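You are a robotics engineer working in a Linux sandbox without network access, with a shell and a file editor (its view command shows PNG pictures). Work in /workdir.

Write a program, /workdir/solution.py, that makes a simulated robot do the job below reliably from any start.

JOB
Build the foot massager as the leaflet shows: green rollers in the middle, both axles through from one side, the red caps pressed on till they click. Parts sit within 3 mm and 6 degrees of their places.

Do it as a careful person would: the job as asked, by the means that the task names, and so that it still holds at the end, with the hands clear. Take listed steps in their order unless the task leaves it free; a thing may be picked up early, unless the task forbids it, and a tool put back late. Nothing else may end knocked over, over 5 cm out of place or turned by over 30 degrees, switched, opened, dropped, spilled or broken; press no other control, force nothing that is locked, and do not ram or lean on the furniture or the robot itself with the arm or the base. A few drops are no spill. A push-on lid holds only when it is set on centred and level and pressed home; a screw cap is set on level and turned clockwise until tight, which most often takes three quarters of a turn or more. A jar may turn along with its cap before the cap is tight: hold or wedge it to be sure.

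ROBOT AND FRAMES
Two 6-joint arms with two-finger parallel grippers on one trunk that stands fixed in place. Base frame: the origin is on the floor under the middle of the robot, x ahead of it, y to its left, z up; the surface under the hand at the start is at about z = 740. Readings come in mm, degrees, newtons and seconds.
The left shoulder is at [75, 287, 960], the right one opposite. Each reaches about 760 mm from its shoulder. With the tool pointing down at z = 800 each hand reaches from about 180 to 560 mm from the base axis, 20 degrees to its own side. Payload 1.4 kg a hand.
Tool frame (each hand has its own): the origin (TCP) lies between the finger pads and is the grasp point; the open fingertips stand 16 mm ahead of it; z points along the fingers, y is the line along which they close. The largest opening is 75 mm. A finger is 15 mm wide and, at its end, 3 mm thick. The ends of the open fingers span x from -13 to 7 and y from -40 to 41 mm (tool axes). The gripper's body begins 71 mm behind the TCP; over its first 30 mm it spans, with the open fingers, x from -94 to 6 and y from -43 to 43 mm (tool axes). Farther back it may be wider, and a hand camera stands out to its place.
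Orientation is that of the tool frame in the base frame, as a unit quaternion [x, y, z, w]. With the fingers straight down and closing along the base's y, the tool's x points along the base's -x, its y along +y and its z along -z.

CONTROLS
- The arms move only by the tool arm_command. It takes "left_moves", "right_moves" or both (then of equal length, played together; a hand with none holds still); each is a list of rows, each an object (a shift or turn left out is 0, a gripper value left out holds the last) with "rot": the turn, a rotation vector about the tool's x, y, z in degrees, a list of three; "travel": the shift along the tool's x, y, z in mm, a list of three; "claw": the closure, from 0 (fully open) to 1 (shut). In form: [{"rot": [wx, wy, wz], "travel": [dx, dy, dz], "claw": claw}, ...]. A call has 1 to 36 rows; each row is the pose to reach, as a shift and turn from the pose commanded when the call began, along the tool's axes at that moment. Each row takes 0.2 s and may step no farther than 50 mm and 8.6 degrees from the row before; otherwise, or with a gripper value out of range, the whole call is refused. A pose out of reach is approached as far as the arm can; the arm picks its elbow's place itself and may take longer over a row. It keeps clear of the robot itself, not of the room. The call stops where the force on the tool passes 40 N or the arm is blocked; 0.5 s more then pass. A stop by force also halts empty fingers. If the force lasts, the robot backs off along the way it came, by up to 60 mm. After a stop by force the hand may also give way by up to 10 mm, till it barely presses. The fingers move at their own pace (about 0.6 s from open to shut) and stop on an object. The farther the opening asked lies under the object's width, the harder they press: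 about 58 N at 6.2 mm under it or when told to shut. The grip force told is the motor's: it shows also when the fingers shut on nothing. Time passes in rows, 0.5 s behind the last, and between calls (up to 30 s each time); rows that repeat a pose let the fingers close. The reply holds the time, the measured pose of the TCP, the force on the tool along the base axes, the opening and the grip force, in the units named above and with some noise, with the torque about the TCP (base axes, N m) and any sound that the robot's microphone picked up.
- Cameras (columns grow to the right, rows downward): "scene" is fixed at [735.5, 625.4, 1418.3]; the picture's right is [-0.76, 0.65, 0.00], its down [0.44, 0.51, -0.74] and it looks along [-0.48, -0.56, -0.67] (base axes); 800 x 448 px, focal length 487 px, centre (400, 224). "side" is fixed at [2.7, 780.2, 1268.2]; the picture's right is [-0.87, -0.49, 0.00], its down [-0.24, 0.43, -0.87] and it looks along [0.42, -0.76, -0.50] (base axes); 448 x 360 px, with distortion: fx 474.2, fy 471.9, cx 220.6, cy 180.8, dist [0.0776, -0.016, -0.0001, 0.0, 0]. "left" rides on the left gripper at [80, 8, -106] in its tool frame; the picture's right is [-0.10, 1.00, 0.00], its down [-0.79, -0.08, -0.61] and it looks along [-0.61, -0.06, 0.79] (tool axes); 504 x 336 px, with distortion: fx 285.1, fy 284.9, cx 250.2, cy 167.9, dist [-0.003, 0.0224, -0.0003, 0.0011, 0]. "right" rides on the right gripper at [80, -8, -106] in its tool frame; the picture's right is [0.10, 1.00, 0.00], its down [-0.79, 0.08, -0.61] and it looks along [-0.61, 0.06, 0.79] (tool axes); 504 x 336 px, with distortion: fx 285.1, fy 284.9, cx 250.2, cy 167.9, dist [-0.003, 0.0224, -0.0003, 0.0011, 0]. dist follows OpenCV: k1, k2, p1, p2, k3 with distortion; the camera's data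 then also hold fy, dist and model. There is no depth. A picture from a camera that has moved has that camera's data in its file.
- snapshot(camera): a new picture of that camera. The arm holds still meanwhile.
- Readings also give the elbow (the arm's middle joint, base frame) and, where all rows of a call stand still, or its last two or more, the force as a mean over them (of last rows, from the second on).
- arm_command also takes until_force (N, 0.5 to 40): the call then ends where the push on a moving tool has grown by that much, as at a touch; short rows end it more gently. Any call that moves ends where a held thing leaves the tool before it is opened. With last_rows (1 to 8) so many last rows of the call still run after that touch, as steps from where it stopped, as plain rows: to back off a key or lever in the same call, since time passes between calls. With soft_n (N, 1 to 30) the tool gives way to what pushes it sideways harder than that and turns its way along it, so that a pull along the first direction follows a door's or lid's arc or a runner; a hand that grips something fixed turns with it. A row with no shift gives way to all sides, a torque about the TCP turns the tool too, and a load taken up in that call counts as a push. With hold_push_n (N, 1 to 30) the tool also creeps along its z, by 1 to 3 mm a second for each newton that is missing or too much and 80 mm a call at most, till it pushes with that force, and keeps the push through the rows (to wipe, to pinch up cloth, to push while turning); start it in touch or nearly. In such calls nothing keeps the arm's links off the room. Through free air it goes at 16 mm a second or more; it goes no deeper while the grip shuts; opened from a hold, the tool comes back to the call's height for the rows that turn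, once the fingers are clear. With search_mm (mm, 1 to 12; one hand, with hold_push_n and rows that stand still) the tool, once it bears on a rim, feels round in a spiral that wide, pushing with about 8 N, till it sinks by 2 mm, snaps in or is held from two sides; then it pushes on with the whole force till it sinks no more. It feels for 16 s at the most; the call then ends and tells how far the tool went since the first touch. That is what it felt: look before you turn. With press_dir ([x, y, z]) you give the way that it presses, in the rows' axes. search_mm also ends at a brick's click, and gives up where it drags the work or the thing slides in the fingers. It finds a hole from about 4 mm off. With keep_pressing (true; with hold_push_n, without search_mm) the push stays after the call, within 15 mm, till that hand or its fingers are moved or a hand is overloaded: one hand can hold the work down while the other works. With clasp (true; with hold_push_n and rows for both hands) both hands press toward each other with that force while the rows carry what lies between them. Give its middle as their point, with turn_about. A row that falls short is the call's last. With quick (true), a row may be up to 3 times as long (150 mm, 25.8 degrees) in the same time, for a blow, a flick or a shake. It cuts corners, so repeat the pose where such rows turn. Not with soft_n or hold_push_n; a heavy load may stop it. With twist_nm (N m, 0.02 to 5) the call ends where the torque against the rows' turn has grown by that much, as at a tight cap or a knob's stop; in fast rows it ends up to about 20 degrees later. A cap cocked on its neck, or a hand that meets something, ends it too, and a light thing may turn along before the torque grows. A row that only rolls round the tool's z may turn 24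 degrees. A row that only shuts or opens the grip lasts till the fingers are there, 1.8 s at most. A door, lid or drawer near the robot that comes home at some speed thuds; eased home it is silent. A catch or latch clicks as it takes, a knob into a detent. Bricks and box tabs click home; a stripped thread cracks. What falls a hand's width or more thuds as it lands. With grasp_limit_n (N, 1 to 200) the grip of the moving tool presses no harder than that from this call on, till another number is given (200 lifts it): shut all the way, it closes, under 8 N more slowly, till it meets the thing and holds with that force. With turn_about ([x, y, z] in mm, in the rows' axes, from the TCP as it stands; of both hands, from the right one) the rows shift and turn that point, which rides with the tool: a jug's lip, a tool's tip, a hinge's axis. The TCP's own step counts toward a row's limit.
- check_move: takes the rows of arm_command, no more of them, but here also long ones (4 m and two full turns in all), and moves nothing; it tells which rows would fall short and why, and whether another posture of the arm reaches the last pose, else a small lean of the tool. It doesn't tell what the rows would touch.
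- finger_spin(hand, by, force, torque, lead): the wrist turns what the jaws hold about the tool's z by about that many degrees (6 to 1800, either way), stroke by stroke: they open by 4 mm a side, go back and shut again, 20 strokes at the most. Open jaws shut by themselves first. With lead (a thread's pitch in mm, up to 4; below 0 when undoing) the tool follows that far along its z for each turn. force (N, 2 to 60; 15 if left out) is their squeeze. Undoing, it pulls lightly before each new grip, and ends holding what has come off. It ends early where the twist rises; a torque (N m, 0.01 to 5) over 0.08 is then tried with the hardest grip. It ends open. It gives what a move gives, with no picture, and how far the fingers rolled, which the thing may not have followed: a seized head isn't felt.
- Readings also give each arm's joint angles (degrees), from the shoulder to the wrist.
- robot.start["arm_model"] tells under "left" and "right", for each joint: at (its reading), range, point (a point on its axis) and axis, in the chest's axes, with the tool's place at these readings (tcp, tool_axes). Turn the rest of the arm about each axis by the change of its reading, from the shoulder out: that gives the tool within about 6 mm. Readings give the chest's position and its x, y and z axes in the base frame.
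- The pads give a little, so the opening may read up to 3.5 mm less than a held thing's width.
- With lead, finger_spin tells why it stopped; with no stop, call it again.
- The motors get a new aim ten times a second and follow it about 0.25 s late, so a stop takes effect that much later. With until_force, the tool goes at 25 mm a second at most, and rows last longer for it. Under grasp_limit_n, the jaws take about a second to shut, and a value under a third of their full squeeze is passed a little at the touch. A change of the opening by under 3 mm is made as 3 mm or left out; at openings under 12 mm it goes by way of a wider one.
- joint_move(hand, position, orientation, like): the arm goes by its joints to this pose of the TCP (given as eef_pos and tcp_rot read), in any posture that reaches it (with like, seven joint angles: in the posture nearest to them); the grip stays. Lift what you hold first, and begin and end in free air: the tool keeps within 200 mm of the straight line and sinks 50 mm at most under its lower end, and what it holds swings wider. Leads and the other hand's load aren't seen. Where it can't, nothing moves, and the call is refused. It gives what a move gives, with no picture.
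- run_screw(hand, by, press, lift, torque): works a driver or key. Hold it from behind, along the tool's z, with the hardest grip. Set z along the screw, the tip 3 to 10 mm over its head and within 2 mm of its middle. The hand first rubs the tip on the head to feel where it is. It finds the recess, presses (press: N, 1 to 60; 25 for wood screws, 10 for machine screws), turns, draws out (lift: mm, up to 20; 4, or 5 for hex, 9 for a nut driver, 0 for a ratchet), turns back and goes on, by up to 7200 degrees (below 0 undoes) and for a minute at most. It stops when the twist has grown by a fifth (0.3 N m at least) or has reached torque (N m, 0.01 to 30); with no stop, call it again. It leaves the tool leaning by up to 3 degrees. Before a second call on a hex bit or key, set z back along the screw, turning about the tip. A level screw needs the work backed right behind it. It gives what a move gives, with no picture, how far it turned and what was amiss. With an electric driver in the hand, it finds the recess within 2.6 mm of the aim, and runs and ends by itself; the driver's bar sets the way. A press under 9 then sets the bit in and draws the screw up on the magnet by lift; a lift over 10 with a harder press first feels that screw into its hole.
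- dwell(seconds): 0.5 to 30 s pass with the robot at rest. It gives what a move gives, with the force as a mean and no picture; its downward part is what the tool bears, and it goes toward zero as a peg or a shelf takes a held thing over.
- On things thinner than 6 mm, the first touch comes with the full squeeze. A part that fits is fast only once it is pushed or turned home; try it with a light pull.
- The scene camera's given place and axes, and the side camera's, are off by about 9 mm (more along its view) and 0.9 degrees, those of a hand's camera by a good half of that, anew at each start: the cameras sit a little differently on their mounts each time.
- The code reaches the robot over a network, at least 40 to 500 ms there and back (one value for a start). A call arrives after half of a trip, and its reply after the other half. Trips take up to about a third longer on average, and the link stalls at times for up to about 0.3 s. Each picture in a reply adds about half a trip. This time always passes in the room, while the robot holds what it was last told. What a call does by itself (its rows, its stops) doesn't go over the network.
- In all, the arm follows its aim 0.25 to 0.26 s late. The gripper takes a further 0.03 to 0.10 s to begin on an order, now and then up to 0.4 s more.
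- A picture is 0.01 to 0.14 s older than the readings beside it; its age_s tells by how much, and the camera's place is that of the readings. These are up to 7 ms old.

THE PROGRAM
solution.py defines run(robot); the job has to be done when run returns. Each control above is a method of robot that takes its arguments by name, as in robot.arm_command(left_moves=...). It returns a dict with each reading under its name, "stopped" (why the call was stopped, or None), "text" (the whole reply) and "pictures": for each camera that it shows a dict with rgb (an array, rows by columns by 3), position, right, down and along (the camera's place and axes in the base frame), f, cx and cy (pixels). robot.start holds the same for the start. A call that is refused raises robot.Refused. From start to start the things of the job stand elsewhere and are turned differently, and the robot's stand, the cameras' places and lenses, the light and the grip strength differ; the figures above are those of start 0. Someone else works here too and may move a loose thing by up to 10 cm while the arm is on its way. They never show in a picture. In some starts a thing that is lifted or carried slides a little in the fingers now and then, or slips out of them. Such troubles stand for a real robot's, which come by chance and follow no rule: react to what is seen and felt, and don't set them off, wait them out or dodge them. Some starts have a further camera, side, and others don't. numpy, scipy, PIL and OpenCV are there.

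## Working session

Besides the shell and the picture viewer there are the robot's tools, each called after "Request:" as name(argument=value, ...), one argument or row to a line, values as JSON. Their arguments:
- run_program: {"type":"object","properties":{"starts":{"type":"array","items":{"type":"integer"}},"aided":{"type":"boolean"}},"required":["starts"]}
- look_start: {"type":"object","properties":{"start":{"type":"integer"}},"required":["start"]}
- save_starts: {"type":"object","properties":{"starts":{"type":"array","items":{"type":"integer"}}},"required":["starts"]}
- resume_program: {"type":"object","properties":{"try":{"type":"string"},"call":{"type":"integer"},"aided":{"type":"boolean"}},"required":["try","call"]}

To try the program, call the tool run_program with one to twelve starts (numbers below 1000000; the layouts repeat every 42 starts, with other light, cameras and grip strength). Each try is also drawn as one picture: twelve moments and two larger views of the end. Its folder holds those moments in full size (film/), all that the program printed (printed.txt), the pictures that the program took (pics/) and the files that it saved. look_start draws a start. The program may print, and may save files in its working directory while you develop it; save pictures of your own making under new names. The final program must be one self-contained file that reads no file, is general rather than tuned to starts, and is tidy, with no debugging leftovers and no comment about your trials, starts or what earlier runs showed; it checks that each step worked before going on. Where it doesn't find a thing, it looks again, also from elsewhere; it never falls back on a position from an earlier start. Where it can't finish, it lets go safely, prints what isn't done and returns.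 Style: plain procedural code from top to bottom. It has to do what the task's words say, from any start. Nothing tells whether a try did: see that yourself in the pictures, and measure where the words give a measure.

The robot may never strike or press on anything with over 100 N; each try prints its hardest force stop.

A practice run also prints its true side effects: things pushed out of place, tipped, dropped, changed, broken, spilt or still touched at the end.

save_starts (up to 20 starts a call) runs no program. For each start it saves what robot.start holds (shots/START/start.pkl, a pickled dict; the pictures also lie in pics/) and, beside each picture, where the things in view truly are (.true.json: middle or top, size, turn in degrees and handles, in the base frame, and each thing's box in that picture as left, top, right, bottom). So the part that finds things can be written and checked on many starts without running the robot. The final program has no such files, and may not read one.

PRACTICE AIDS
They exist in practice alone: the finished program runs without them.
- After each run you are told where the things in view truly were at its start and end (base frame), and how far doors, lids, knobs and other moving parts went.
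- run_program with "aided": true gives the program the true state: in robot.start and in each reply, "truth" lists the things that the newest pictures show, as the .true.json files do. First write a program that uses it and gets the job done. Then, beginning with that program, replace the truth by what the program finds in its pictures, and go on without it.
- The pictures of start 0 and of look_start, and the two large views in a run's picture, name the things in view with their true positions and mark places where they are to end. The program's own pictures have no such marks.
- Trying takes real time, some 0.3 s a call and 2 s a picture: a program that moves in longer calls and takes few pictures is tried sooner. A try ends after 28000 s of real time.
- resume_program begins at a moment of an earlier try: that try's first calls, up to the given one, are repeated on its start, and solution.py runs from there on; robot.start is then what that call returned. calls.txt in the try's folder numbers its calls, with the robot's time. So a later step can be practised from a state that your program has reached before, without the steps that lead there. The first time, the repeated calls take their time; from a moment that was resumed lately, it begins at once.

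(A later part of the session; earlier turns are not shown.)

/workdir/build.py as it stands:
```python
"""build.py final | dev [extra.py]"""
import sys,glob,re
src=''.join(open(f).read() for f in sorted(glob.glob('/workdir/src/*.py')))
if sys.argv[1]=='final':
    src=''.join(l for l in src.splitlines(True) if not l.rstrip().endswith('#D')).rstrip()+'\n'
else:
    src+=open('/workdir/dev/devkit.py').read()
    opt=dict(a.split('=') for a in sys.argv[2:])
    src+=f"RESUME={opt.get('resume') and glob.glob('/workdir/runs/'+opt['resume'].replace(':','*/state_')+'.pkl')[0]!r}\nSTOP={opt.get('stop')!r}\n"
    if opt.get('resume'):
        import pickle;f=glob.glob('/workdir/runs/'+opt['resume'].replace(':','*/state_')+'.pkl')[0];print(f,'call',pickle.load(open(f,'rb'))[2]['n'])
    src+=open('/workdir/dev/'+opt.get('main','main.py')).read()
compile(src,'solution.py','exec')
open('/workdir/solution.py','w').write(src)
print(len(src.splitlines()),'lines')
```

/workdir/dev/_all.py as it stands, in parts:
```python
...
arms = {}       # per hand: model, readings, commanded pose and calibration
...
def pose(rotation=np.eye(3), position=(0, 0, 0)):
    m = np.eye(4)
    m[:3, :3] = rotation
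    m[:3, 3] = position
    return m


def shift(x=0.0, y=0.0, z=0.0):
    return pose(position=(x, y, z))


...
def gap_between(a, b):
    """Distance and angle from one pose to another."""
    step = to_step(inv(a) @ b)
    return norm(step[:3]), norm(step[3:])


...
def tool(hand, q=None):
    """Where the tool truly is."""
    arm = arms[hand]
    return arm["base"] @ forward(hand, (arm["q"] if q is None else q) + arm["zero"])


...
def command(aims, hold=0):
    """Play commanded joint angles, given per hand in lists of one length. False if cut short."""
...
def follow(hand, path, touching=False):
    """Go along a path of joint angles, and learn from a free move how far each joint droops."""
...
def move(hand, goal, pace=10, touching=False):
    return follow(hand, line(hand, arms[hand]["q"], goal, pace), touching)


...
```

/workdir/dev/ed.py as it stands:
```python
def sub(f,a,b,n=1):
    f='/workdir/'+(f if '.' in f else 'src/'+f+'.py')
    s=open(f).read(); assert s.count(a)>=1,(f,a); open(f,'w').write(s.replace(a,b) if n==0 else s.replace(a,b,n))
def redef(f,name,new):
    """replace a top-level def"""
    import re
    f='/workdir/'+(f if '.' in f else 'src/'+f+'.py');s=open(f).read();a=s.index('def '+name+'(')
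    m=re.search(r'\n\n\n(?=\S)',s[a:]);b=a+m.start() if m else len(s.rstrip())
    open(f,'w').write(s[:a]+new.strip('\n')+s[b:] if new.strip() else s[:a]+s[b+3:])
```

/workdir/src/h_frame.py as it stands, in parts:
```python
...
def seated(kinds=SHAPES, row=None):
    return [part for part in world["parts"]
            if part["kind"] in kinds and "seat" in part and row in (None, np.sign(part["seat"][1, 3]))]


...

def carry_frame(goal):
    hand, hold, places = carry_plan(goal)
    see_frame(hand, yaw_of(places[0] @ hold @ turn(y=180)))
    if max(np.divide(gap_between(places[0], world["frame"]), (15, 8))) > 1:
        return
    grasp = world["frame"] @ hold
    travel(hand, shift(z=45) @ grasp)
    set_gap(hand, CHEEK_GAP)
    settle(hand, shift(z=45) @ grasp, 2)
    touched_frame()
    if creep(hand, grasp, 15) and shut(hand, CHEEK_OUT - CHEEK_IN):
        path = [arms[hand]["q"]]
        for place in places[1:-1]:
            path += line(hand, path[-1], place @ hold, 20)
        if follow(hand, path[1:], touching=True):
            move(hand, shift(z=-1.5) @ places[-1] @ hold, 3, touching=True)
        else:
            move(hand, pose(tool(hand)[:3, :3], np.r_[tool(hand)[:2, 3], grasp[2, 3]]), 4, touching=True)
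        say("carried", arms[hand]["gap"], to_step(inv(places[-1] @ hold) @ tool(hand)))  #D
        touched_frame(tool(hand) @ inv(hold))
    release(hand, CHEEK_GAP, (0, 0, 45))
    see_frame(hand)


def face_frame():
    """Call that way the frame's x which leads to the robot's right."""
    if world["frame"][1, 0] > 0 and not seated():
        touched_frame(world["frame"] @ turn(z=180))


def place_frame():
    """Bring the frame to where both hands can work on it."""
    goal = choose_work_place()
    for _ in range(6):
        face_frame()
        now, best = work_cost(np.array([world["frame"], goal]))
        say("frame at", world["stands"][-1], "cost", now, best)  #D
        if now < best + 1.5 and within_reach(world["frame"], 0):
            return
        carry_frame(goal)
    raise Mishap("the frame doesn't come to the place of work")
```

```bash
cd /workdir; ./lg 037 | grep -v -e '   look' -e 'settle' | cut -c1-240; grep squeeze runs/037*/log.txt | cut -c1-250
```

```text
/workdir/runs/037_start14/
[476 914s] work place [390. -60.] -90.00 2.66 2.66
[476 914s] frame at [ 473.6  -63.9 -110.4] cost 104.28 2.66
[476 914s] carry 1 1 20.43 1 0.00 (np.float64(40.0), 'right') [ 0.  0. -1.]
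[479 925s] frame seen right 136 0.99 [ 0.6  0.9  0.1  0.1 -0.4 -0.1]
[491 943s] shut right 13.90
[493 951s] carried 13.90 [-17.3   4.   -1.5  -0.3  -4.1   0.9]
[497 958s] frame seen right 131 0.95 [-0.6  1.  -0.1 -0.4  0.  -0.8]
[497 958s] frame at [413.5 -55.1 -91.8] cost 7.57 2.66
[497 958s] carry 1 1 1.76 1 0.00 (np.float64(40.0), 'right') [ 0.  0. -1.]
[499 962s] frame seen right 129 1.00 [ 0.8  0.6 -0.2 -0.2 -0.6 -0.1]
[505 972s] shut right 13.90
[507 980s] carried 13.90 [-18.    3.7  -0.1  -0.8  -3.8   1.1]
[511 986s] frame seen right 129 0.99 [-0.7 -1.2 -0.2 -0.3  0.1 -1.1]
[511 986s] frame at [411.9 -55.  -92.2] cost 7.71 2.66
[511 986s] carry 1 1 2.19 1 0.00 (np.float64(40.0), 'right') [ 0.  0. -1.]
[513 990s] frame seen right 135 0.99 [ 0.8  0.3 -0.3 -0.1 -0.6 -0.1]
[519 1000s] shut right 13.90
[521 1008s] carried 13.90 [-17.2   4.5   0.2  -0.8  -3.8   1. ]
[525 1015s] frame seen right 129 1.00 [-0.7 -1.1 -0.1 -0.3  0.1 -0.6]
[525 1015s] frame at [411.1 -54.1 -91.7] cost 6.81 2.66
[525 1015s] carry 1 1 1.66 1 0.00 (np.float64(40.0), 'right') [ 0.  0. -1.]
[527 1019s] frame seen right 137 0.98 [ 1.  -0.  -0.2 -0.2 -0.6 -0.1]
[535 1032s] shut right 13.90
[537 1039s] carried 13.90 [-15.7   4.7  -0.9  -0.7  -3.5   1. ]
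[541 1046s] frame seen right 134 0.99 [-0.4 -0.3 -0.1 -0.3  0.1 -0.6]
[541 1046s] frame at [410.1 -54.2 -91.7] cost 6.56 2.66
[541 1046s] carry 1 1 1.65 1 0.00 (np.float64(40.0), 'right') [ 0.  0. -1.]
[543 1050s] frame seen right 131 0.99 [ 0.8  0.2 -0.2 -0.2 -0.6 -0.1]
[550 1061s] shut right 13.90
[552 1068s] carried 13.90 [-13.6   4.   -0.   -0.9  -2.9   1.3]
[556 1075s] frame seen right 132 0.99 [-0.7  1.5  0.  -0.4  0.1 -0.5]
[556 1075s] frame at [409.5 -54.6 -91.8] cost 6.55 2.66
[556 1075s] carry 1 1 1.77 1 0.00 (np.float64(40.0), 'right') [ 0.  0. -1.]
[558 1079s] frame seen right 139 0.97 [ 0.4  0.6 -0.1 -0.2 -0.6 -0.1]
[568 1094s] shut right 13.90
[570 1102s] carried 13.90 [-11.8   4.    0.1  -0.6  -2.7   1. ]
[574 1108s] frame seen right 131 0.98 [-1.1  2.8 -0.2 -0.3  0.1 -0.5]
[574 1108s] MISHAP the frame doesn't come to the place of work 
 ['  File "solution.py", line 1358, in place_frame', '    raise Mishap("the frame doesn\'t come to the place of work")'] frame [399.0, -52.0, 767.0] 269.0 ribb[-36.6  33.4  34. ] stud[  1.6 
[576 1112s] work place [390. -60.] -90.00 2.66 2.66
[576 1112s] frame at [408.5 -54.5 -91.5] cost 5.98 2.66
[576 1112s] carry 1 1 1.50 1 0.00 (np.float64(40.0), 'right') [ 0.  0. -1.]
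[578 1116s] frame seen right 130 0.98 [ 0.8  0.6 -0.2 -0.2 -0.6 -0.1]
[584 1126s] shut right 13.90
[586 1133s] carried 13.90 [-13.3   4.1   0.4  -0.6  -3.    1.1]
[590 1140s] frame seen right 130 0.99 [-0.6  0.7 -0.  -0.4  0.1 -0.6]
[590 1140s] frame at [408.3 -54.7 -91.8] cost 6.27 2.66
[590 1140s] carry 1 1 1.78 1 0.00 (np.float64(40.0), 'right') [ 0.  0. -1.]
[592 1144s] frame seen right 129 0.98 [ 1.1  0.5 -0.1 -0.2 -0.7 -0.1]
[598 1154s] shut right 13.90
[600 1162s] carried 13.90 [-12.4   4.2   0.4  -0.7  -2.9   1.2]
[604 1168s] frame seen right 134 0.99 [-0.8  0.5 -0.2 -0.4  0.1 -0.5]
[604 1168s] frame at [407.3 -54.4 -91.7] cost 5.94 2.66
[604 1168s] carry 1 1 1.71 1 0.00 (np.float64(40.0), 'right') [ 0.  0. -1.]
[606 1172s] frame seen right 132 0.99 [ 0.8  0.6 -0.5 -0.1 -0.6 -0.1]
[612 1182s] shut right 13.90
[614 1190s] carried 13.90 [-12.5   4.2   0.9  -0.7  -2.7   0.9]
[618 1196s] frame seen right 131 0.98 [-0.7  0.5  0.1 -0.3  0.1 -0.5]
[618 1196s] frame at [406.8 -54.5 -91.5] cost 5.57 2.66
[618 1196s] carry 1 1 1.46 1 0.00 (np.float64(40.0), 'right') [ 0.  0. -1.]
[620 1201s] frame seen right 137 0.99 [ 0.5  0.5 -0.3 -0.2 -0.5 -0.1]
[627 1213s] shut right 13.90
[629 1220s] carried 13.90 [-11.5   3.9  -0.3  -0.6  -2.5   1. ]
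[633 1227s] frame seen right 130 0.99 [-0.9  1.3 -0.1 -0.3  0.  -0.7]
[633 1227s] frame at [406.5 -54.8 -91.7] cost 5.72 2.66
[633 1227s] carry 1 1 1.67 1 0.00 (np.float64(40.0), 'right') [ 0.  0. -1.]
[635 1231s] frame seen right 131 0.99 [ 0.7  0.2 -0.2 -0.2 -0.6 -0.1]
[641 1241s] shut right 13.90
[643 1248s] carried 13.90 [-12.6   4.1   0.4  -0.6  -2.8   1.2]
[647 1255s] frame seen right 132 0.99 [-0.6 -0.7  0.  -0.2  0.1 -0.5]
[647 1255s] frame at [406.1 -54.8 -91.8] cost 5.76 2.66
[647 1255s] carry 1 1 1.78 1 0.00 (np.float64(40.0), 'right') [ 0.  0. -1.]
[649 1259s] frame seen right 125 0.98 [ 0.6  0.3 -0.2 -0.1 -0.7 -0.1]
[657 1273s] shut right 13.90
[659 1280s] carried 13.90 [-10.3   4.1   1.2  -0.6  -2.4   0.9]
[663 1286s] frame seen right 133 0.99 [-0.8  1.6 -0.  -0.3  0.1 -0.6]
[663 1286s] MISHAP the frame doesn't come to the place of work 
 ['  File "solution.py", line 1358, in place_frame', '    raise Mishap("the frame doesn\'t come to the place of work")'] frame [396.0, -52.0, 767.0] 269.0 ribb[-35.6  33.4  34. ] stud[  2.6 
[665 1290s] work place [390. -60.] -90.00 2.66 2.66
[665 1290s] frame at [405.4 -54.7 -91.5] cost 5.29 2.66
[665 1290s] carry 1 1 1.49 1 0.00 (np.float64(40.0), 'left') [ 0.  0. -1.]
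[668 1300s] frame seen left 141 0.97 [ 0.1  0.9 -0.2 -0.2 -0.  -0.1]
[675 1312s] shut left 13.90
[677 1319s] carried 13.90 [-8.7  8.1  2.  -0.2 -0.5 -1.2]
[681 1326s] frame seen left 113 0.94 [ 1.8  1.6 -0.  -0.4 -0.3 -0. ]
[681 1326s] frame at [402.4 -53.3 -88.6] cost 4.16 2.66
[681 1326s] carry 1 1 -1.41 1 0.00 (np.float64(40.0), 'left') [ 0.  0. -1.]
[683 1331s] frame seen left 137 0.99 [-1.1 -0.2 -0.2 -0.2 -0.1  0. ]
[692 1345s] shut left 13.90
[694 1352s] carried 13.90 [-9.4  7.7 -1.  -0.3 -0.8 -1.3]
[698 1360s] frame seen left 110 0.96 [ 2.  -0.   0.1 -0.3 -0.3 -0. ]
[698 1360s] frame at [401.8 -54.  -88.5] cost 4.08 2.66
[700 1367s] frame seen left 149 1.00 [-0.2  0.  -0.   0.4 -0.1  0.1]
[702 1372s] frame seen left 147 0.94 [-0.  -0.8 -0.1 -0.2  0.1 -0.1]
[704 1376s] frame seen left 113 0.95 [-0.3  0.7 -0.1 -0.1 -0.1  0. ]
[706 1381s] frame seen left 148 0.97 [-1.1 -0.1 -0.5  0.1 -0.1  0.1]
[708 1385s] frame seen left 127 1.00 [ 0.1 -0.1  0.2 -0.2 -0.4 -0. ]
[711 1397s] frame seen right 154 0.99 [-1.  -0.3 -0.3 -0.3 -0.3 -0.1]
[713 1401s] frame seen right 153 0.97 [-1.2  0.6 -0.2 -0.1 -0.  -0. ]
[715 1406s] frame seen right 135 0.98 [-0.9 -1.1 -1.1 -0.5  0.2  0.1]
[717 1411s] frame seen right 187 0.98 [-0.4  0.2  0.4  0.2  0.1 -0.1]
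[719 1415s] frame seen right 135 1.00 [ 1.6 -0.5 -0.1  0.1  0.2 -0. ]
[719 1415s] misfits [4, 6, 9, 4, 1, 1, 2, 4, 1, 2, 2, 1, 1, 0, 1, 1, 2, 1, 2, 0, 5, 2, 2, 2, 3, 4, 2, 1, 3, 0, 1, 2, 1, 1, 0, 1, 1, 1, 0, 0, 0, 2, 0, 1, 2, 0, 0, 1, 1, 1, 1, 1, 2, 0, 1, 1, 0
[719 1415s] TRUTH frame [392.0, -50.0, 767.0] 272.0 ribb[-35.9  33.3  34. ] stud[  2.8 -33.1  34. ] ribb[42.2 32.5 34. ] ribb[ 41.9 -33.5  34. ] stud[ 3.2 32.9 34. ] ribb[-36.2 -32.8  34. ] 
[725 1433s] close look cap 90 0.98 2 [-0.2  2.9  5.6  0.  -0.   2.8]
[725 1433s]    hollow 82.10494 80.630005
[731 1443s] shut right 20.90
[731 1443s] grasped [-0.3 -0.1 -0.4  0.2 -0.   0.1]
[735 1450s] frame seen right 103 0.92 [ 1.4  1.2  3.   0.7  2.2 -0.9]
[739 1460s] frame seen left 140 0.97 [ 0.8  0.5  0.5 -0.1 -0.2 -0. ]
[739 1460s] frame seen left 84 0.85 [ 0.7 -0.8  0.7 -0.   0.  -0. ]
[739 1460s] held seen 0 2 38 1.00 2 [ 0.5  0.6 -0.1  0.  -0.6  0.1]
[739 1460s] TRUTH frame [392.0, -50.0, 767.0] 272.0 stee[ -5.1 -32.8  35. ] stee[-4.8 33.2 35. ] axle[116.2  32.   66. ] thought [116.2  31.7  66.3]
[741 1465s] frame seen left 111 0.94 [-1.   0.4  0.2  0.2 -0.   0. ]
[741 1465s]    home axle 40 1.00 1 [-2.6 -0.   0.   0.  -0.  -0. ]
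[749 1478s] shut left 20.90
[758 1491s] strain left 0.30 [ 8.5  1.5 -2.1 -7.2 -7.7 -0. ]
[758 1491s] strain right 0.00 [  8.7  -1.   -2.   -5.1 -16.8   0. ]
[759 1492s] squeeze 4 True [ 0.8 -0.8 -0.1 -0.1 -0.  -0.1] [-6.   0.4  1.2  0.4  1.   0.7] -2.29 [-3.  -1.9  0.1] [ 0.8 -0.2 -1.2] [1.1 0.7]
[760 1494s] squeeze 6 True [ 1.6 -1.  -0.6  0.1  0.3 -0.1] [-6.3  0.1  0.8  0.4  0.3  0.6] -0.96 [-7.1 -2.8  1.4] [ 4.4 -0.7 -0.7] [1.7 1.6]
[761 1495s] squeeze 8 True [ 2.  -0.7 -1.2  0.1  0.4 -0.1] [-6.6  0.1  0.1  0.3 -0.3  0.3] -0.18 [-8.1 -3.6  3.4] [ 7.5 -3.5 -1. ] [2.3 2. ]
[762 1496s] squeeze 10 True [ 2.1 -1.  -2.1 -0.2  0.7 -0.1] [-6.6  0.1  0.3  0.3 -0.3  0.2] -0.03 [-10.7  -3.9   3.5] [ 7.6  0.1 -0.1] [2.8 2.6]
[763 1498s] squeeze 12 True [ 2.2 -1.3 -2.6 -0.1  0.9 -0.2] [-6.9  0.  -0.2  0.2 -0.5  0.1] 0.44 [-10.8  -1.1   5.6] [10.7  0.  -0.8] [3.2 2.9]
[764 1499s] squeeze 14 True [ 2.3 -1.3 -3.2 -0.   1.1 -0.1] [-6.9 -0.1 -0.   0.1 -0.6  0.1] 0.59 [-13.2  -1.4   6.5] [11.4 -1.  -0.9] [3.6 3.4]
[765 1500s] squeeze 16 True [ 2.7 -1.9 -3.8  0.1  1.2 -0.2] [-6.6 -0.4  1.  -0.  -0.7  0.2] 0.76 [-15.3  -1.1   7. ] [12.9 -1.1 -1. ] [4.  3.9]
[766 1502s] TEXT ['heard: snap']
[766 1502s] squeeze 18 True [ 2.8 -1.5 -3.9  0.2  1.3 -0.2] [-7.6 -0.3  1.1  0.1 -0.7  0.3] 1.81 [-13.7   3.5   7.6] [14.9 -0.2 -0.7] [4.4 4.2]
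[767 1505s] eased [ 3.4 -1.5 -4.8  0.4  1.5 -0.2] [-7.4  0.   1.2  0.2 -0.8  0.4] [0.6, 0.4, 0.6] [0.6, 0.7, -0.5]
[772 1515s] TRUTH frame [392.0, -50.0, 767.0] 272.0 ribb[-35.9  33.3  34. ] stud[  2.8 -33.1  34. ] ribb[42.2 32.5 34. ] ribb[ 41.9 -33.5  34. ] stud[ 3.2 32.9 34. ] ribb[-36.2 -32.8  34. ] 
[773 1520s] relay cap right [ 447.6 -369.1  763.7] [-0.  0. -1.] [ 360.  -324.   760.2] [ 0.  0. -1.]
[781 1534s] shut right 21.10
[794 1566s] MISHAP the cap part had to be laid afresh 
 ['  File "solution.py", line 1540, in fetch', '    raise Mishap("the " + kind + " part had to be laid afresh")'] frame [392.0, -50.0, 767.0] 272.0 ribb[-35.9  33.3  34. ] stud[  2.8 -33.1  
[801 1583s] close look cap 89 0.98 2 [ 1.2 -0.4  3.8 -0.   0.1  1.5]
[801 1583s]    hollow 67.51073 68.98907
[806 1592s] shut right 20.60
[806 1592s] grasped [-0.2  0.  -1.   0.1 -0.   0.2]
[811 1601s] frame seen right 137 0.98 [ 1.1  0.2 -0.4  0.1  0.  -0.1]
[815 1611s] frame seen left 140 0.99 [-0.2 -0.5 -0.3 -0.5 -0.3 -0.1]
[815 1611s] frame seen left 93 0.89 [-0.2 -0.6  0.6  0.1 -0.1  0.1]
[815 1611s] held seen 0 2 41 1.00 2 [-0.4  0.6 -0.4  0.  -0.7 -0. ]
[815 1611s] TRUTH frame [392.0, -50.0, 767.0] 272.0 stee[ -4.1 -32.9  35. ] stee[-2.8 33.1 35. ] axle[87.2 33.  35. ] axle[114.8 -36.   66. ]89 thought [114.7 -36.1  66.3]
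[817 1616s] frame seen left 155 0.91 [-1.2  0.7  0.4  0.  -0.  -0. ]
[817 1616s]    home axle 41 1.00 1 [-2.2  0.   0.1  0.  -0.   0. ]
[824 1627s] shut left 20.90
[833 1640s] strain left 0.30 [ 7.   0.9 -3.1 -8.3 -7.2 -0. ]
[833 1640s] strain right 0.00 [  7.2  -1.2  -2.6  -6.2 -16.5   0.1]
[834 1642s] squeeze 4 True [ 0.4 -0.5 -0.   0.   0.  -0.1] [-5.5 -0.3  1.1  0.2  0.8  0.7] -1.82 [-1.4  2.1  0.1] [ 2.7  0.1 -0.4] [0.8 0.3]
[835 1643s] squeeze 6 True [ 0.6 -0.6 -1.1  0.2  0.3 -0.1] [-6.  -0.4  0.5  0.2  0.3  0.4] -1.04 [-5.1 -2.   0. ] [ 5.2 -0.7 -1.3] [1.4 1.1]
[836 1644s] squeeze 8 True [ 0.8 -0.8 -1.9  0.2  0.6 -0.1] [-5.7 -0.5  0.1  0.2 -0.1  0.4] -0.99 [-7.9 -2.6  1.8] [ 6.9 -0.6 -1.3] [1.8 1.5]
[837 1646s] squeeze 10 True [ 0.9 -1.1 -2.4  0.3  0.7 -0.2] [-5.8 -0.5  0.1  0.2 -0.1  0.4] -0.75 [-9.  -1.5  2.8] [ 8.2 -1.8 -1.6] [2.1 1.8]
[838 1647s] squeeze 12 True [ 1.1 -1.3 -2.5  0.3  0.7 -0.2] [-5.7 -0.9  0.5 -0.1 -0.2  0.2] -0.72 [-10.3  -2.9   2.4] [ 9.1 -3.4 -0.6] [2.5 2.2]
[839 1648s] squeeze 14 True [ 1.2 -1.3 -3.4 -0.1  1.  -0.1] [-5.7 -0.9  0.7 -0.1 -0.4  0.2] -0.49 [-12.7  -2.5   4.3] [11.1 -0.6 -1.8] [2.9 2.5]
[840 1650s] TEXT ['heard: snap']
[840 1650s] squeeze 16 True [ 2.1 -1.7 -4.   0.1  1.2 -0.1] [-5.8 -0.8  0.5 -0.1 -0.4  0.1] 0.58 [-13.1  -1.5   4.8] [12.4  0.8 -1. ] [3.  2.9]
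[841 1653s] eased [ 1.8 -0.3 -4.6  0.3  1.4 -0.1] [-5.9 -0.4  0.9 -0.  -0.4  0.3] [0.0, 0.0, -0.2] [1.1, 0.4, -1.0]
[846 1663s] TRUTH frame [392.0, -50.0, 767.0] 272.0 ribb[-35.9  33.3  34. ] stud[  2.8 -33.1  34. ] ribb[42.2 32.5 34. ] ribb[ 41.9 -33.5  34. ] stud[ 3.2 32.9 34. ] ribb[-36.2 -32.8  34. ] 
[849 1674s] frame seen right 108 0.98 [-1.1 -0.6 -0.2 -0.3 -0.1 -0.1]
[851 1678s] frame seen right 141 0.97 [ 0.   0.9 -0.1 -0.3 -0.1  0.1]
[851 1678s]    seated brown [-35.8  33. ] 24 0.67 [ 0.4  0.9 -0.1  0.   0.   0.2] 
[851 1678s]    seated brown [43.1 33. ] 33 0.85 [-4.1 -0.1 -0.   0.  -0.  -0.3] 
[851 1678s]    seated green [ 3.4 33. ] 53 0.98 [-0.3  0.3 -0.   0.  -0.  -0.1] 
[851 1678s]    seated brown [-36.1 -33. ] 45 0.98 [-2.9 -0.1 -0.   0.  -0.  -0.1] 
[851 1678s]    seated brown [ 42.7 -33. ] 59 0.95 [-3.7  0.3 -0.  -0.  -0.  -0.1] 
[851 1678s]    seated green [  3.3 -33. ] 70 1.00 [-1.   0.4 -0.   0.  -0.  -0.1] 
[854 1687s] frame seen right 92 0.94 [ 0.2 -1.   0.7  0.   0.3 -0.1]
[863 1700s] shut right 42.50
[866 1705s] shifted brown -4.94 [-0.1 -0.2  0.3 -0.   0.1  0.1]
[871 1713s] frame seen right 132 0.96 [-0.7 -0.8 -0.8 -0.1  0.6  0.1]
[878 1724s] shut right 42.20
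[881 1728s] shifted brown -4.56 [-0.1 -0.3 -0.1 -0.2  0.   0.1]
[886 1736s] frame seen right 90 0.96 [ 0.9  0.2  0.4  0.1  0.  -0.2]
[891 1744s] shut right 42.50
[895 1750s] shifted green -3.45 [-0.5 -0.2  0.5  0.2  0.1  0.1]
[900 1758s] frame seen right 127 0.97 [-0.6 -0.2 -0.3 -0.1  0.1  0.1]
[906 1768s] shut right 42.50
[910 1773s] shifted green -3.30 [-0.2  0.1 -0.  -0.  -0.1  0.2]
[915 1781s] frame seen right 106 0.96 [ 0.1  0.6 -0.   0.1  0.2  0. ]
[924 1795s] shut right 42.20
[926 1798s] shifted brown -1.80 [ 0.1  0.4  0.1  0.2 -0.1 -0. ]
[931 1806s] frame seen right 164 0.98 [-0.1 -0.3 -0.5  0.2  0.1 -0.2]
[937 1816s] shut right 42.50
[939 1819s] shifted brown -1.80 [-0.4  0.1  0.5  0.2  0.1  0. ]
[941 1823s] TRUTH frame [392.0, -50.0, 767.0] 272.0 ribb[-40.9  33.4  34. ] stud[ -1.2 -33.   34. ] ribb[40.2 32.6 34. ] ribb[ 39.9 -33.4  34. ] stud[-1.8 33.1 34. ] ribb[-41.2 -32.6  34. ] 
[943 1828s] frame seen right 108 0.99 [-0.1  0.5 -0.3 -0.3 -0.2  0. ]
[945 1832s] frame seen right 139 0.98 [-0.   0.5 -0.2 -0.4 -0.1  0.1]
[945 1832s]    seated brown [-42.4  33. ] 41 0.79 [ 3.4  0.6 -0.   0.   0.  -0.5] 
[945 1832s]    seated brown [39.8 33. ] 40 0.77 [-0.8 -0.3 -0.   0.  -0.   0.2] 
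[945 1832s]    seated green [-1. 33.] 74 0.99 [1.  0.3 0.1 0.  0.1 0.6] 
[945 1832s]    seated brown [-41.6 -33. ] 59 0.94 [ 2.6  0.   0.  -0.   0.  -0.7] 
[945 1832s]    seated brown [ 38.9 -33. ] 39 0.87 [ 0.1  0.4 -0.1 -0.  -0.  -0.5] 
[945 1832s]    seated green [ -0.9 -33. ] 84 1.00 [ 0.9  0.4 -0.   0.   0.  -0. ] 
[948 1840s] frame seen right 154 0.99 [ 0.2 -0.6 -0.   0.2  0.2 -0.1]
[955 1852s] shut right 42.20
[958 1856s] shifted brown 1.82 [ 0.7 -0.1 -0.4 -0.2 -0.1 -0.1]
[960 1860s] TRUTH frame [392.0, -50.0, 767.0] 272.0 ribb[-40.9  33.4  34. ] stud[ -1.2 -33.   34. ] ribb[40.2 32.6 34. ] ribb[ 41.9 -33.5  34. ] stud[-1.8 33.1 34. ] ribb[-41.2 -32.6  34. ] 
[962 1865s] frame seen right 107 0.96 [ 0.4 -0.2 -0.3 -0.2 -0.2 -0.1]
[964 1869s] frame seen right 137 0.99 [-0.3  0.5 -0.  -0.2 -0.1  0.1]
[964 1869s]    seated brown [-42.1  33. ] 45 0.87 [ 3.1  0.1 -0.  -0.   0.  -0.1] 
[964 1869s]    seated brown [39.5 33. ] 43 0.83 [-0.5 -0.4 -0.  -0.  -0.   0.7] 
[964 1869s]    seated green [-1.2 33. ] 65 1.00 [ 0.1  0.3  0.1 -0.   0.   0.4] 
[964 1869s]    seated brown [-41.7 -33. ] 59 0.94 [ 2.7  0.1  0.   0.   0.  -0.4] 
[964 1869s]    seated brown [ 42.1 -33. ] 60 0.97 [-3.1 -0.2  0.  -0.  -0.   0.7] 
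[964 1869s]    seated green [ -0.8 -33. ] 101 1.00 [-0.1  0.4  0.1 -0.  -0.   0.2] 
[967 1877s] frame seen left 148 0.99 [-1.   0.2 -0.8 -0.2 -0.2 -0.1]
[967 1877s]    home axle 18 0.95 1 [-0.1  0.   0.   0.   0.  -0. ]
[967 1877s]    home axle 22 0.96 1 [-0.3 -0.   0.   0.  -0.   0. ]
[970 1885s] frame seen right 142 0.99 [ 1.4  0.4 -0.9 -0.3 -0.2  0. ]
[970 1885s]    home cap 19 1.00 1 [-0.4 -0.  -0.  -0.  -0.   0. ]
[970 1885s]    home cap 23 1.00 1 [-0.3  0.  -0.   0.  -0.  -0. ]
[970 1885s] TRUTH frame [392.0, -50.0, 767.0] 272.0 ribb[-40.9  33.4  34. ] stud[ -1.2 -33.   34. ] ribb[40.2 32.6 34. ] ribb[ 41.9 -33.5  34. ] stud[-1.8 33.1 34. ] ribb[-41.2 -32.6  34. ] 
[970 1885s] BUILT
[975 1896s] real 2487.82
[759 1492s] squeeze 4 True [ 0.8 -0.8 -0.1 -0.1 -0.  -0.1] [-6.   0.4  1.2  0.4  1.   0.7] -2.29 [-3.  -1.9  0.1] [ 0.8 -0.2 -1.2] [1.1 0.7]
[760 1494s] squeeze 6 True [ 1.6 -1.  -0.6  0.1  0.3 -0.1] [-6.3  0.1  0.8  0.4  0.3  0.6] -0.96 [-7.1 -2.8  1.4] [ 4.4 -0.7 -0.7] [1.7 1.6]
[761 1495s] squeeze 8 True [ 2.  -0.7 -1.2  0.1  0.4 -0.1] [-6.6  0.1  0.1  0.3 -0.3  0.3] -0.18 [-8.1 -3.6  3.4] [ 7.5 -3.5 -1. ] [2.3 2. ]
[762 1496s] squeeze 10 True [ 2.1 -1.  -2.1 -0.2  0.7 -0.1] [-6.6  0.1  0.3  0.3 -0.3  0.2] -0.03 [-10.7  -3.9   3.5] [ 7.6  0.1 -0.1] [2.8 2.6]
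[763 1498s] squeeze 12 True [ 2.2 -1.3 -2.6 -0.1  0.9 -0.2] [-6.9  0.  -0.2  0.2 -0.5  0.1] 0.44 [-10.8  -1.1   5.6] [10.7  0.  -0.8] [3.2 2.9]
[764 1499s] squeeze 14 True [ 2.3 -1.3 -3.2 -0.   1.1 -0.1] [-6.9 -0.1 -0.   0.1 -0.6  0.1] 0.59 [-13.2  -1.4   6.5] [11.4 -1.  -0.9] [3.6 3.4]
[765 1500s] squeeze 16 True [ 2.7 -1.9 -3.8  0.1  1.2 -0.2] [-6.6 -0.4  1.  -0.  -0.7  0.2] 0.76 [-15.3  -1.1   7. ] [12.9 -1.1 -1. ] [4.  3.9]
[766 1502s] squeeze 18 True [ 2.8 -1.5 -3.9  0.2  1.3 -0.2] [-7.6 -0.3  1.1  0.1 -0.7  0.3] 1.81 [-13.7   3.5   7.6] [14.9 -0.2 -0.7] [4.4 4.2]
[834 1642s] squeeze 4 True [ 0.4 -0.5 -0.   0.   0.  -0.1] [-5.5 -0.3  1.1  0.2  0.8  0.7] -1.82 [-1.4  2.1  0.1] [ 2.7  0.1 -0.4] [0.8 0.3]
[835 1643s] squeeze 6 True [ 0.6 -0.6 -1.1  0.2  0.3 -0.1] [-6.  -0.4  0.5  0.2  0.3  0.4] -1.04 [-5.1 -2.   0. ] [ 5.2 -0.7 -1.3] [1.4 1.1]
[836 1644s] squeeze 8 True [ 0.8 -0.8 -1.9  0.2  0.6 -0.1] [-5.7 -0.5  0.1  0.2 -0.1  0.4] -0.99 [-7.9 -2.6  1.8] [ 6.9 -0.6 -1.3] [1.8 1.5]
[837 1646s] squeeze 10 True [ 0.9 -1.1 -2.4  0.3  0.7 -0.2] [-5.8 -0.5  0.1  0.2 -0.1  0.4] -0.75 [-9.  -1.5  2.8] [ 8.2 -1.8 -1.6] [2.1 1.8]
[838 1647s] squeeze 12 True [ 1.1 -1.3 -2.5  0.3  0.7 -0.2] [-5.7 -0.9  0.5 -0.1 -0.2  0.2] -0.72 [-10.3  -2.9   2.4] [ 9.1 -3.4 -0.6] [2.5 2.2]
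[839 1648s] squeeze 14 True [ 1.2 -1.3 -3.4 -0.1  1.  -0.1] [-5.7 -0.9  0.7 -0.1 -0.4  0.2] -0.49 [-12.7  -2.5   4.3] [11.1 -0.6 -1.8] [2.9 2.5]
[840 1650s] squeeze 16 True [ 2.1 -1.7 -4.   0.1  1.2 -0.1] [-5.8 -0.8  0.5 -0.1 -0.4  0.1] 0.58 [-13.1  -1.5   4.8] [12.4  0.8 -1. ] [3.  2.9]
```

View /workdir/runs/037_start14/film.png

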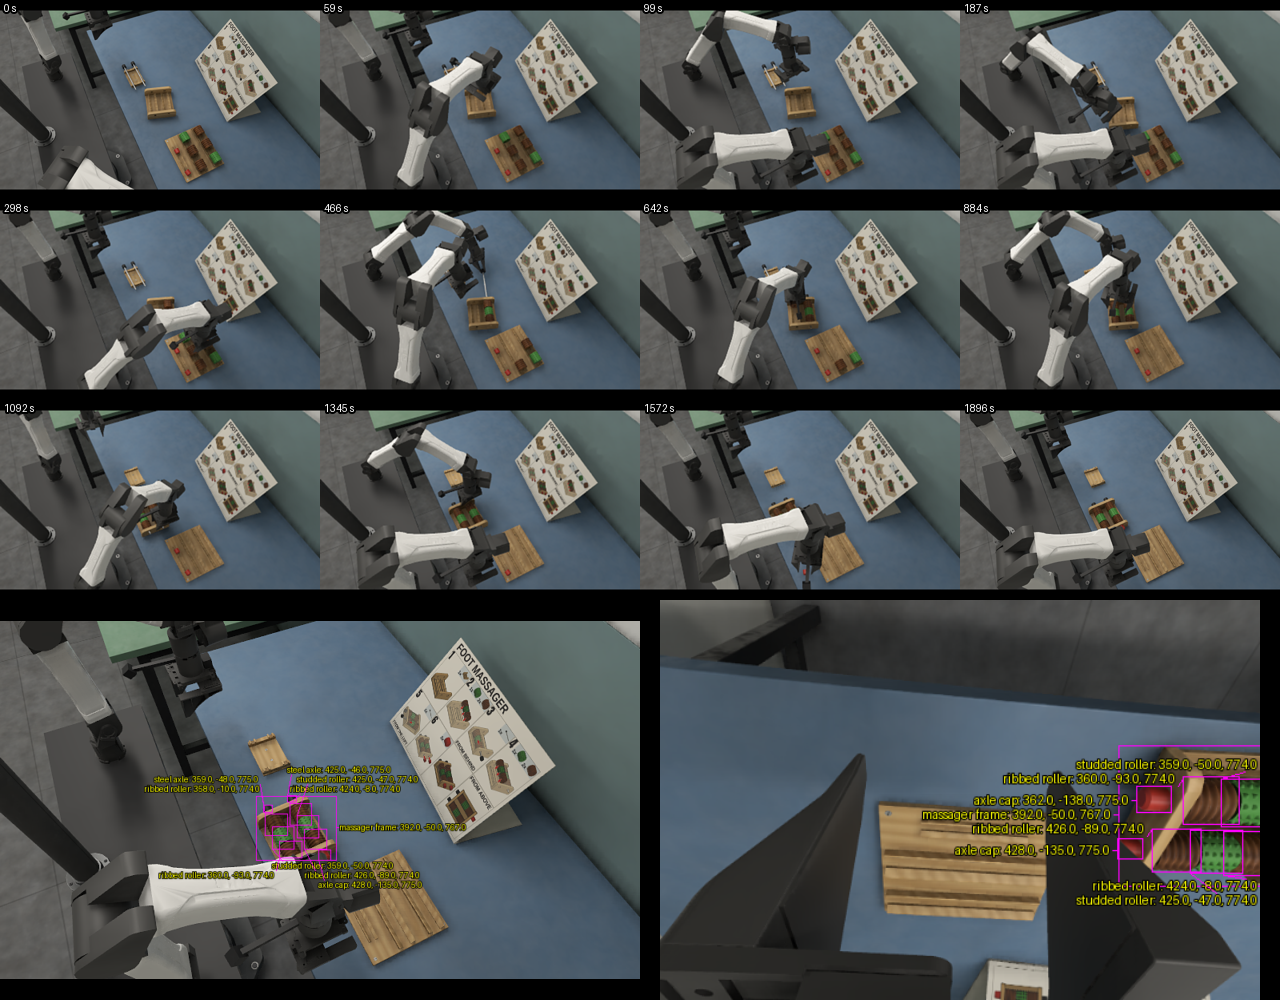

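```bash
cd /workdir; python3 - <<'EOF'
import sys; sys.path.insert(0,'/workdir/dev')
from ed import *
sub('h_frame','''        if follow(hand, path[1:], touching=True):
            move(hand, shift(z=-1.5) @ places[-1] @ hold, 3, touching=True)
        else:
            move(hand, pose(tool(hand)[:3, :3], np.r_[tool(hand)[:2, 3], grasp[2, 3]]), 4, touching=True)
''','''        if not follow(hand, path[1:], touching=True):
            move(hand, pose(tool(hand)[:3, :3], np.r_[tool(hand)[:2, 3], grasp[2, 3]]), 4, touching=True)
        elif seated():
            haul(hand, path[-1])
        else:
            move(hand, shift(z=-1.5) @ places[-1] @ hold, 3, touching=True)
''')
sub('h_frame','''def carry_frame(goal):''','''def haul(hand, q):
    """Reach these joint angles against the table's friction, and then let up."""
    arm = arms[hand]
    for _ in range(4):
        if gap_between(tool(hand), tool(hand, q))[0] > 4:
            command({hand: list(np.linspace(arm["aim"], arm["aim"] + 0.7 * (q - arm["q"]), 4)[1:])}, 1)
    command({hand: list(np.linspace(arm["aim"], arm["q"] + arm["droop"], 4)[1:])}, 1)


def carry_frame(goal):''')
sub('h_frame','''    for _ in range(6):
        face_frame()''','''    for tolerance in (1.5, 3, 5, 8, 12, 20):
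        face_frame()''')
sub('h_frame','if now < best + 1.5 and','if now < best + tolerance and')
EOF
python3 build.py dev
```

```text
2162 lines
```

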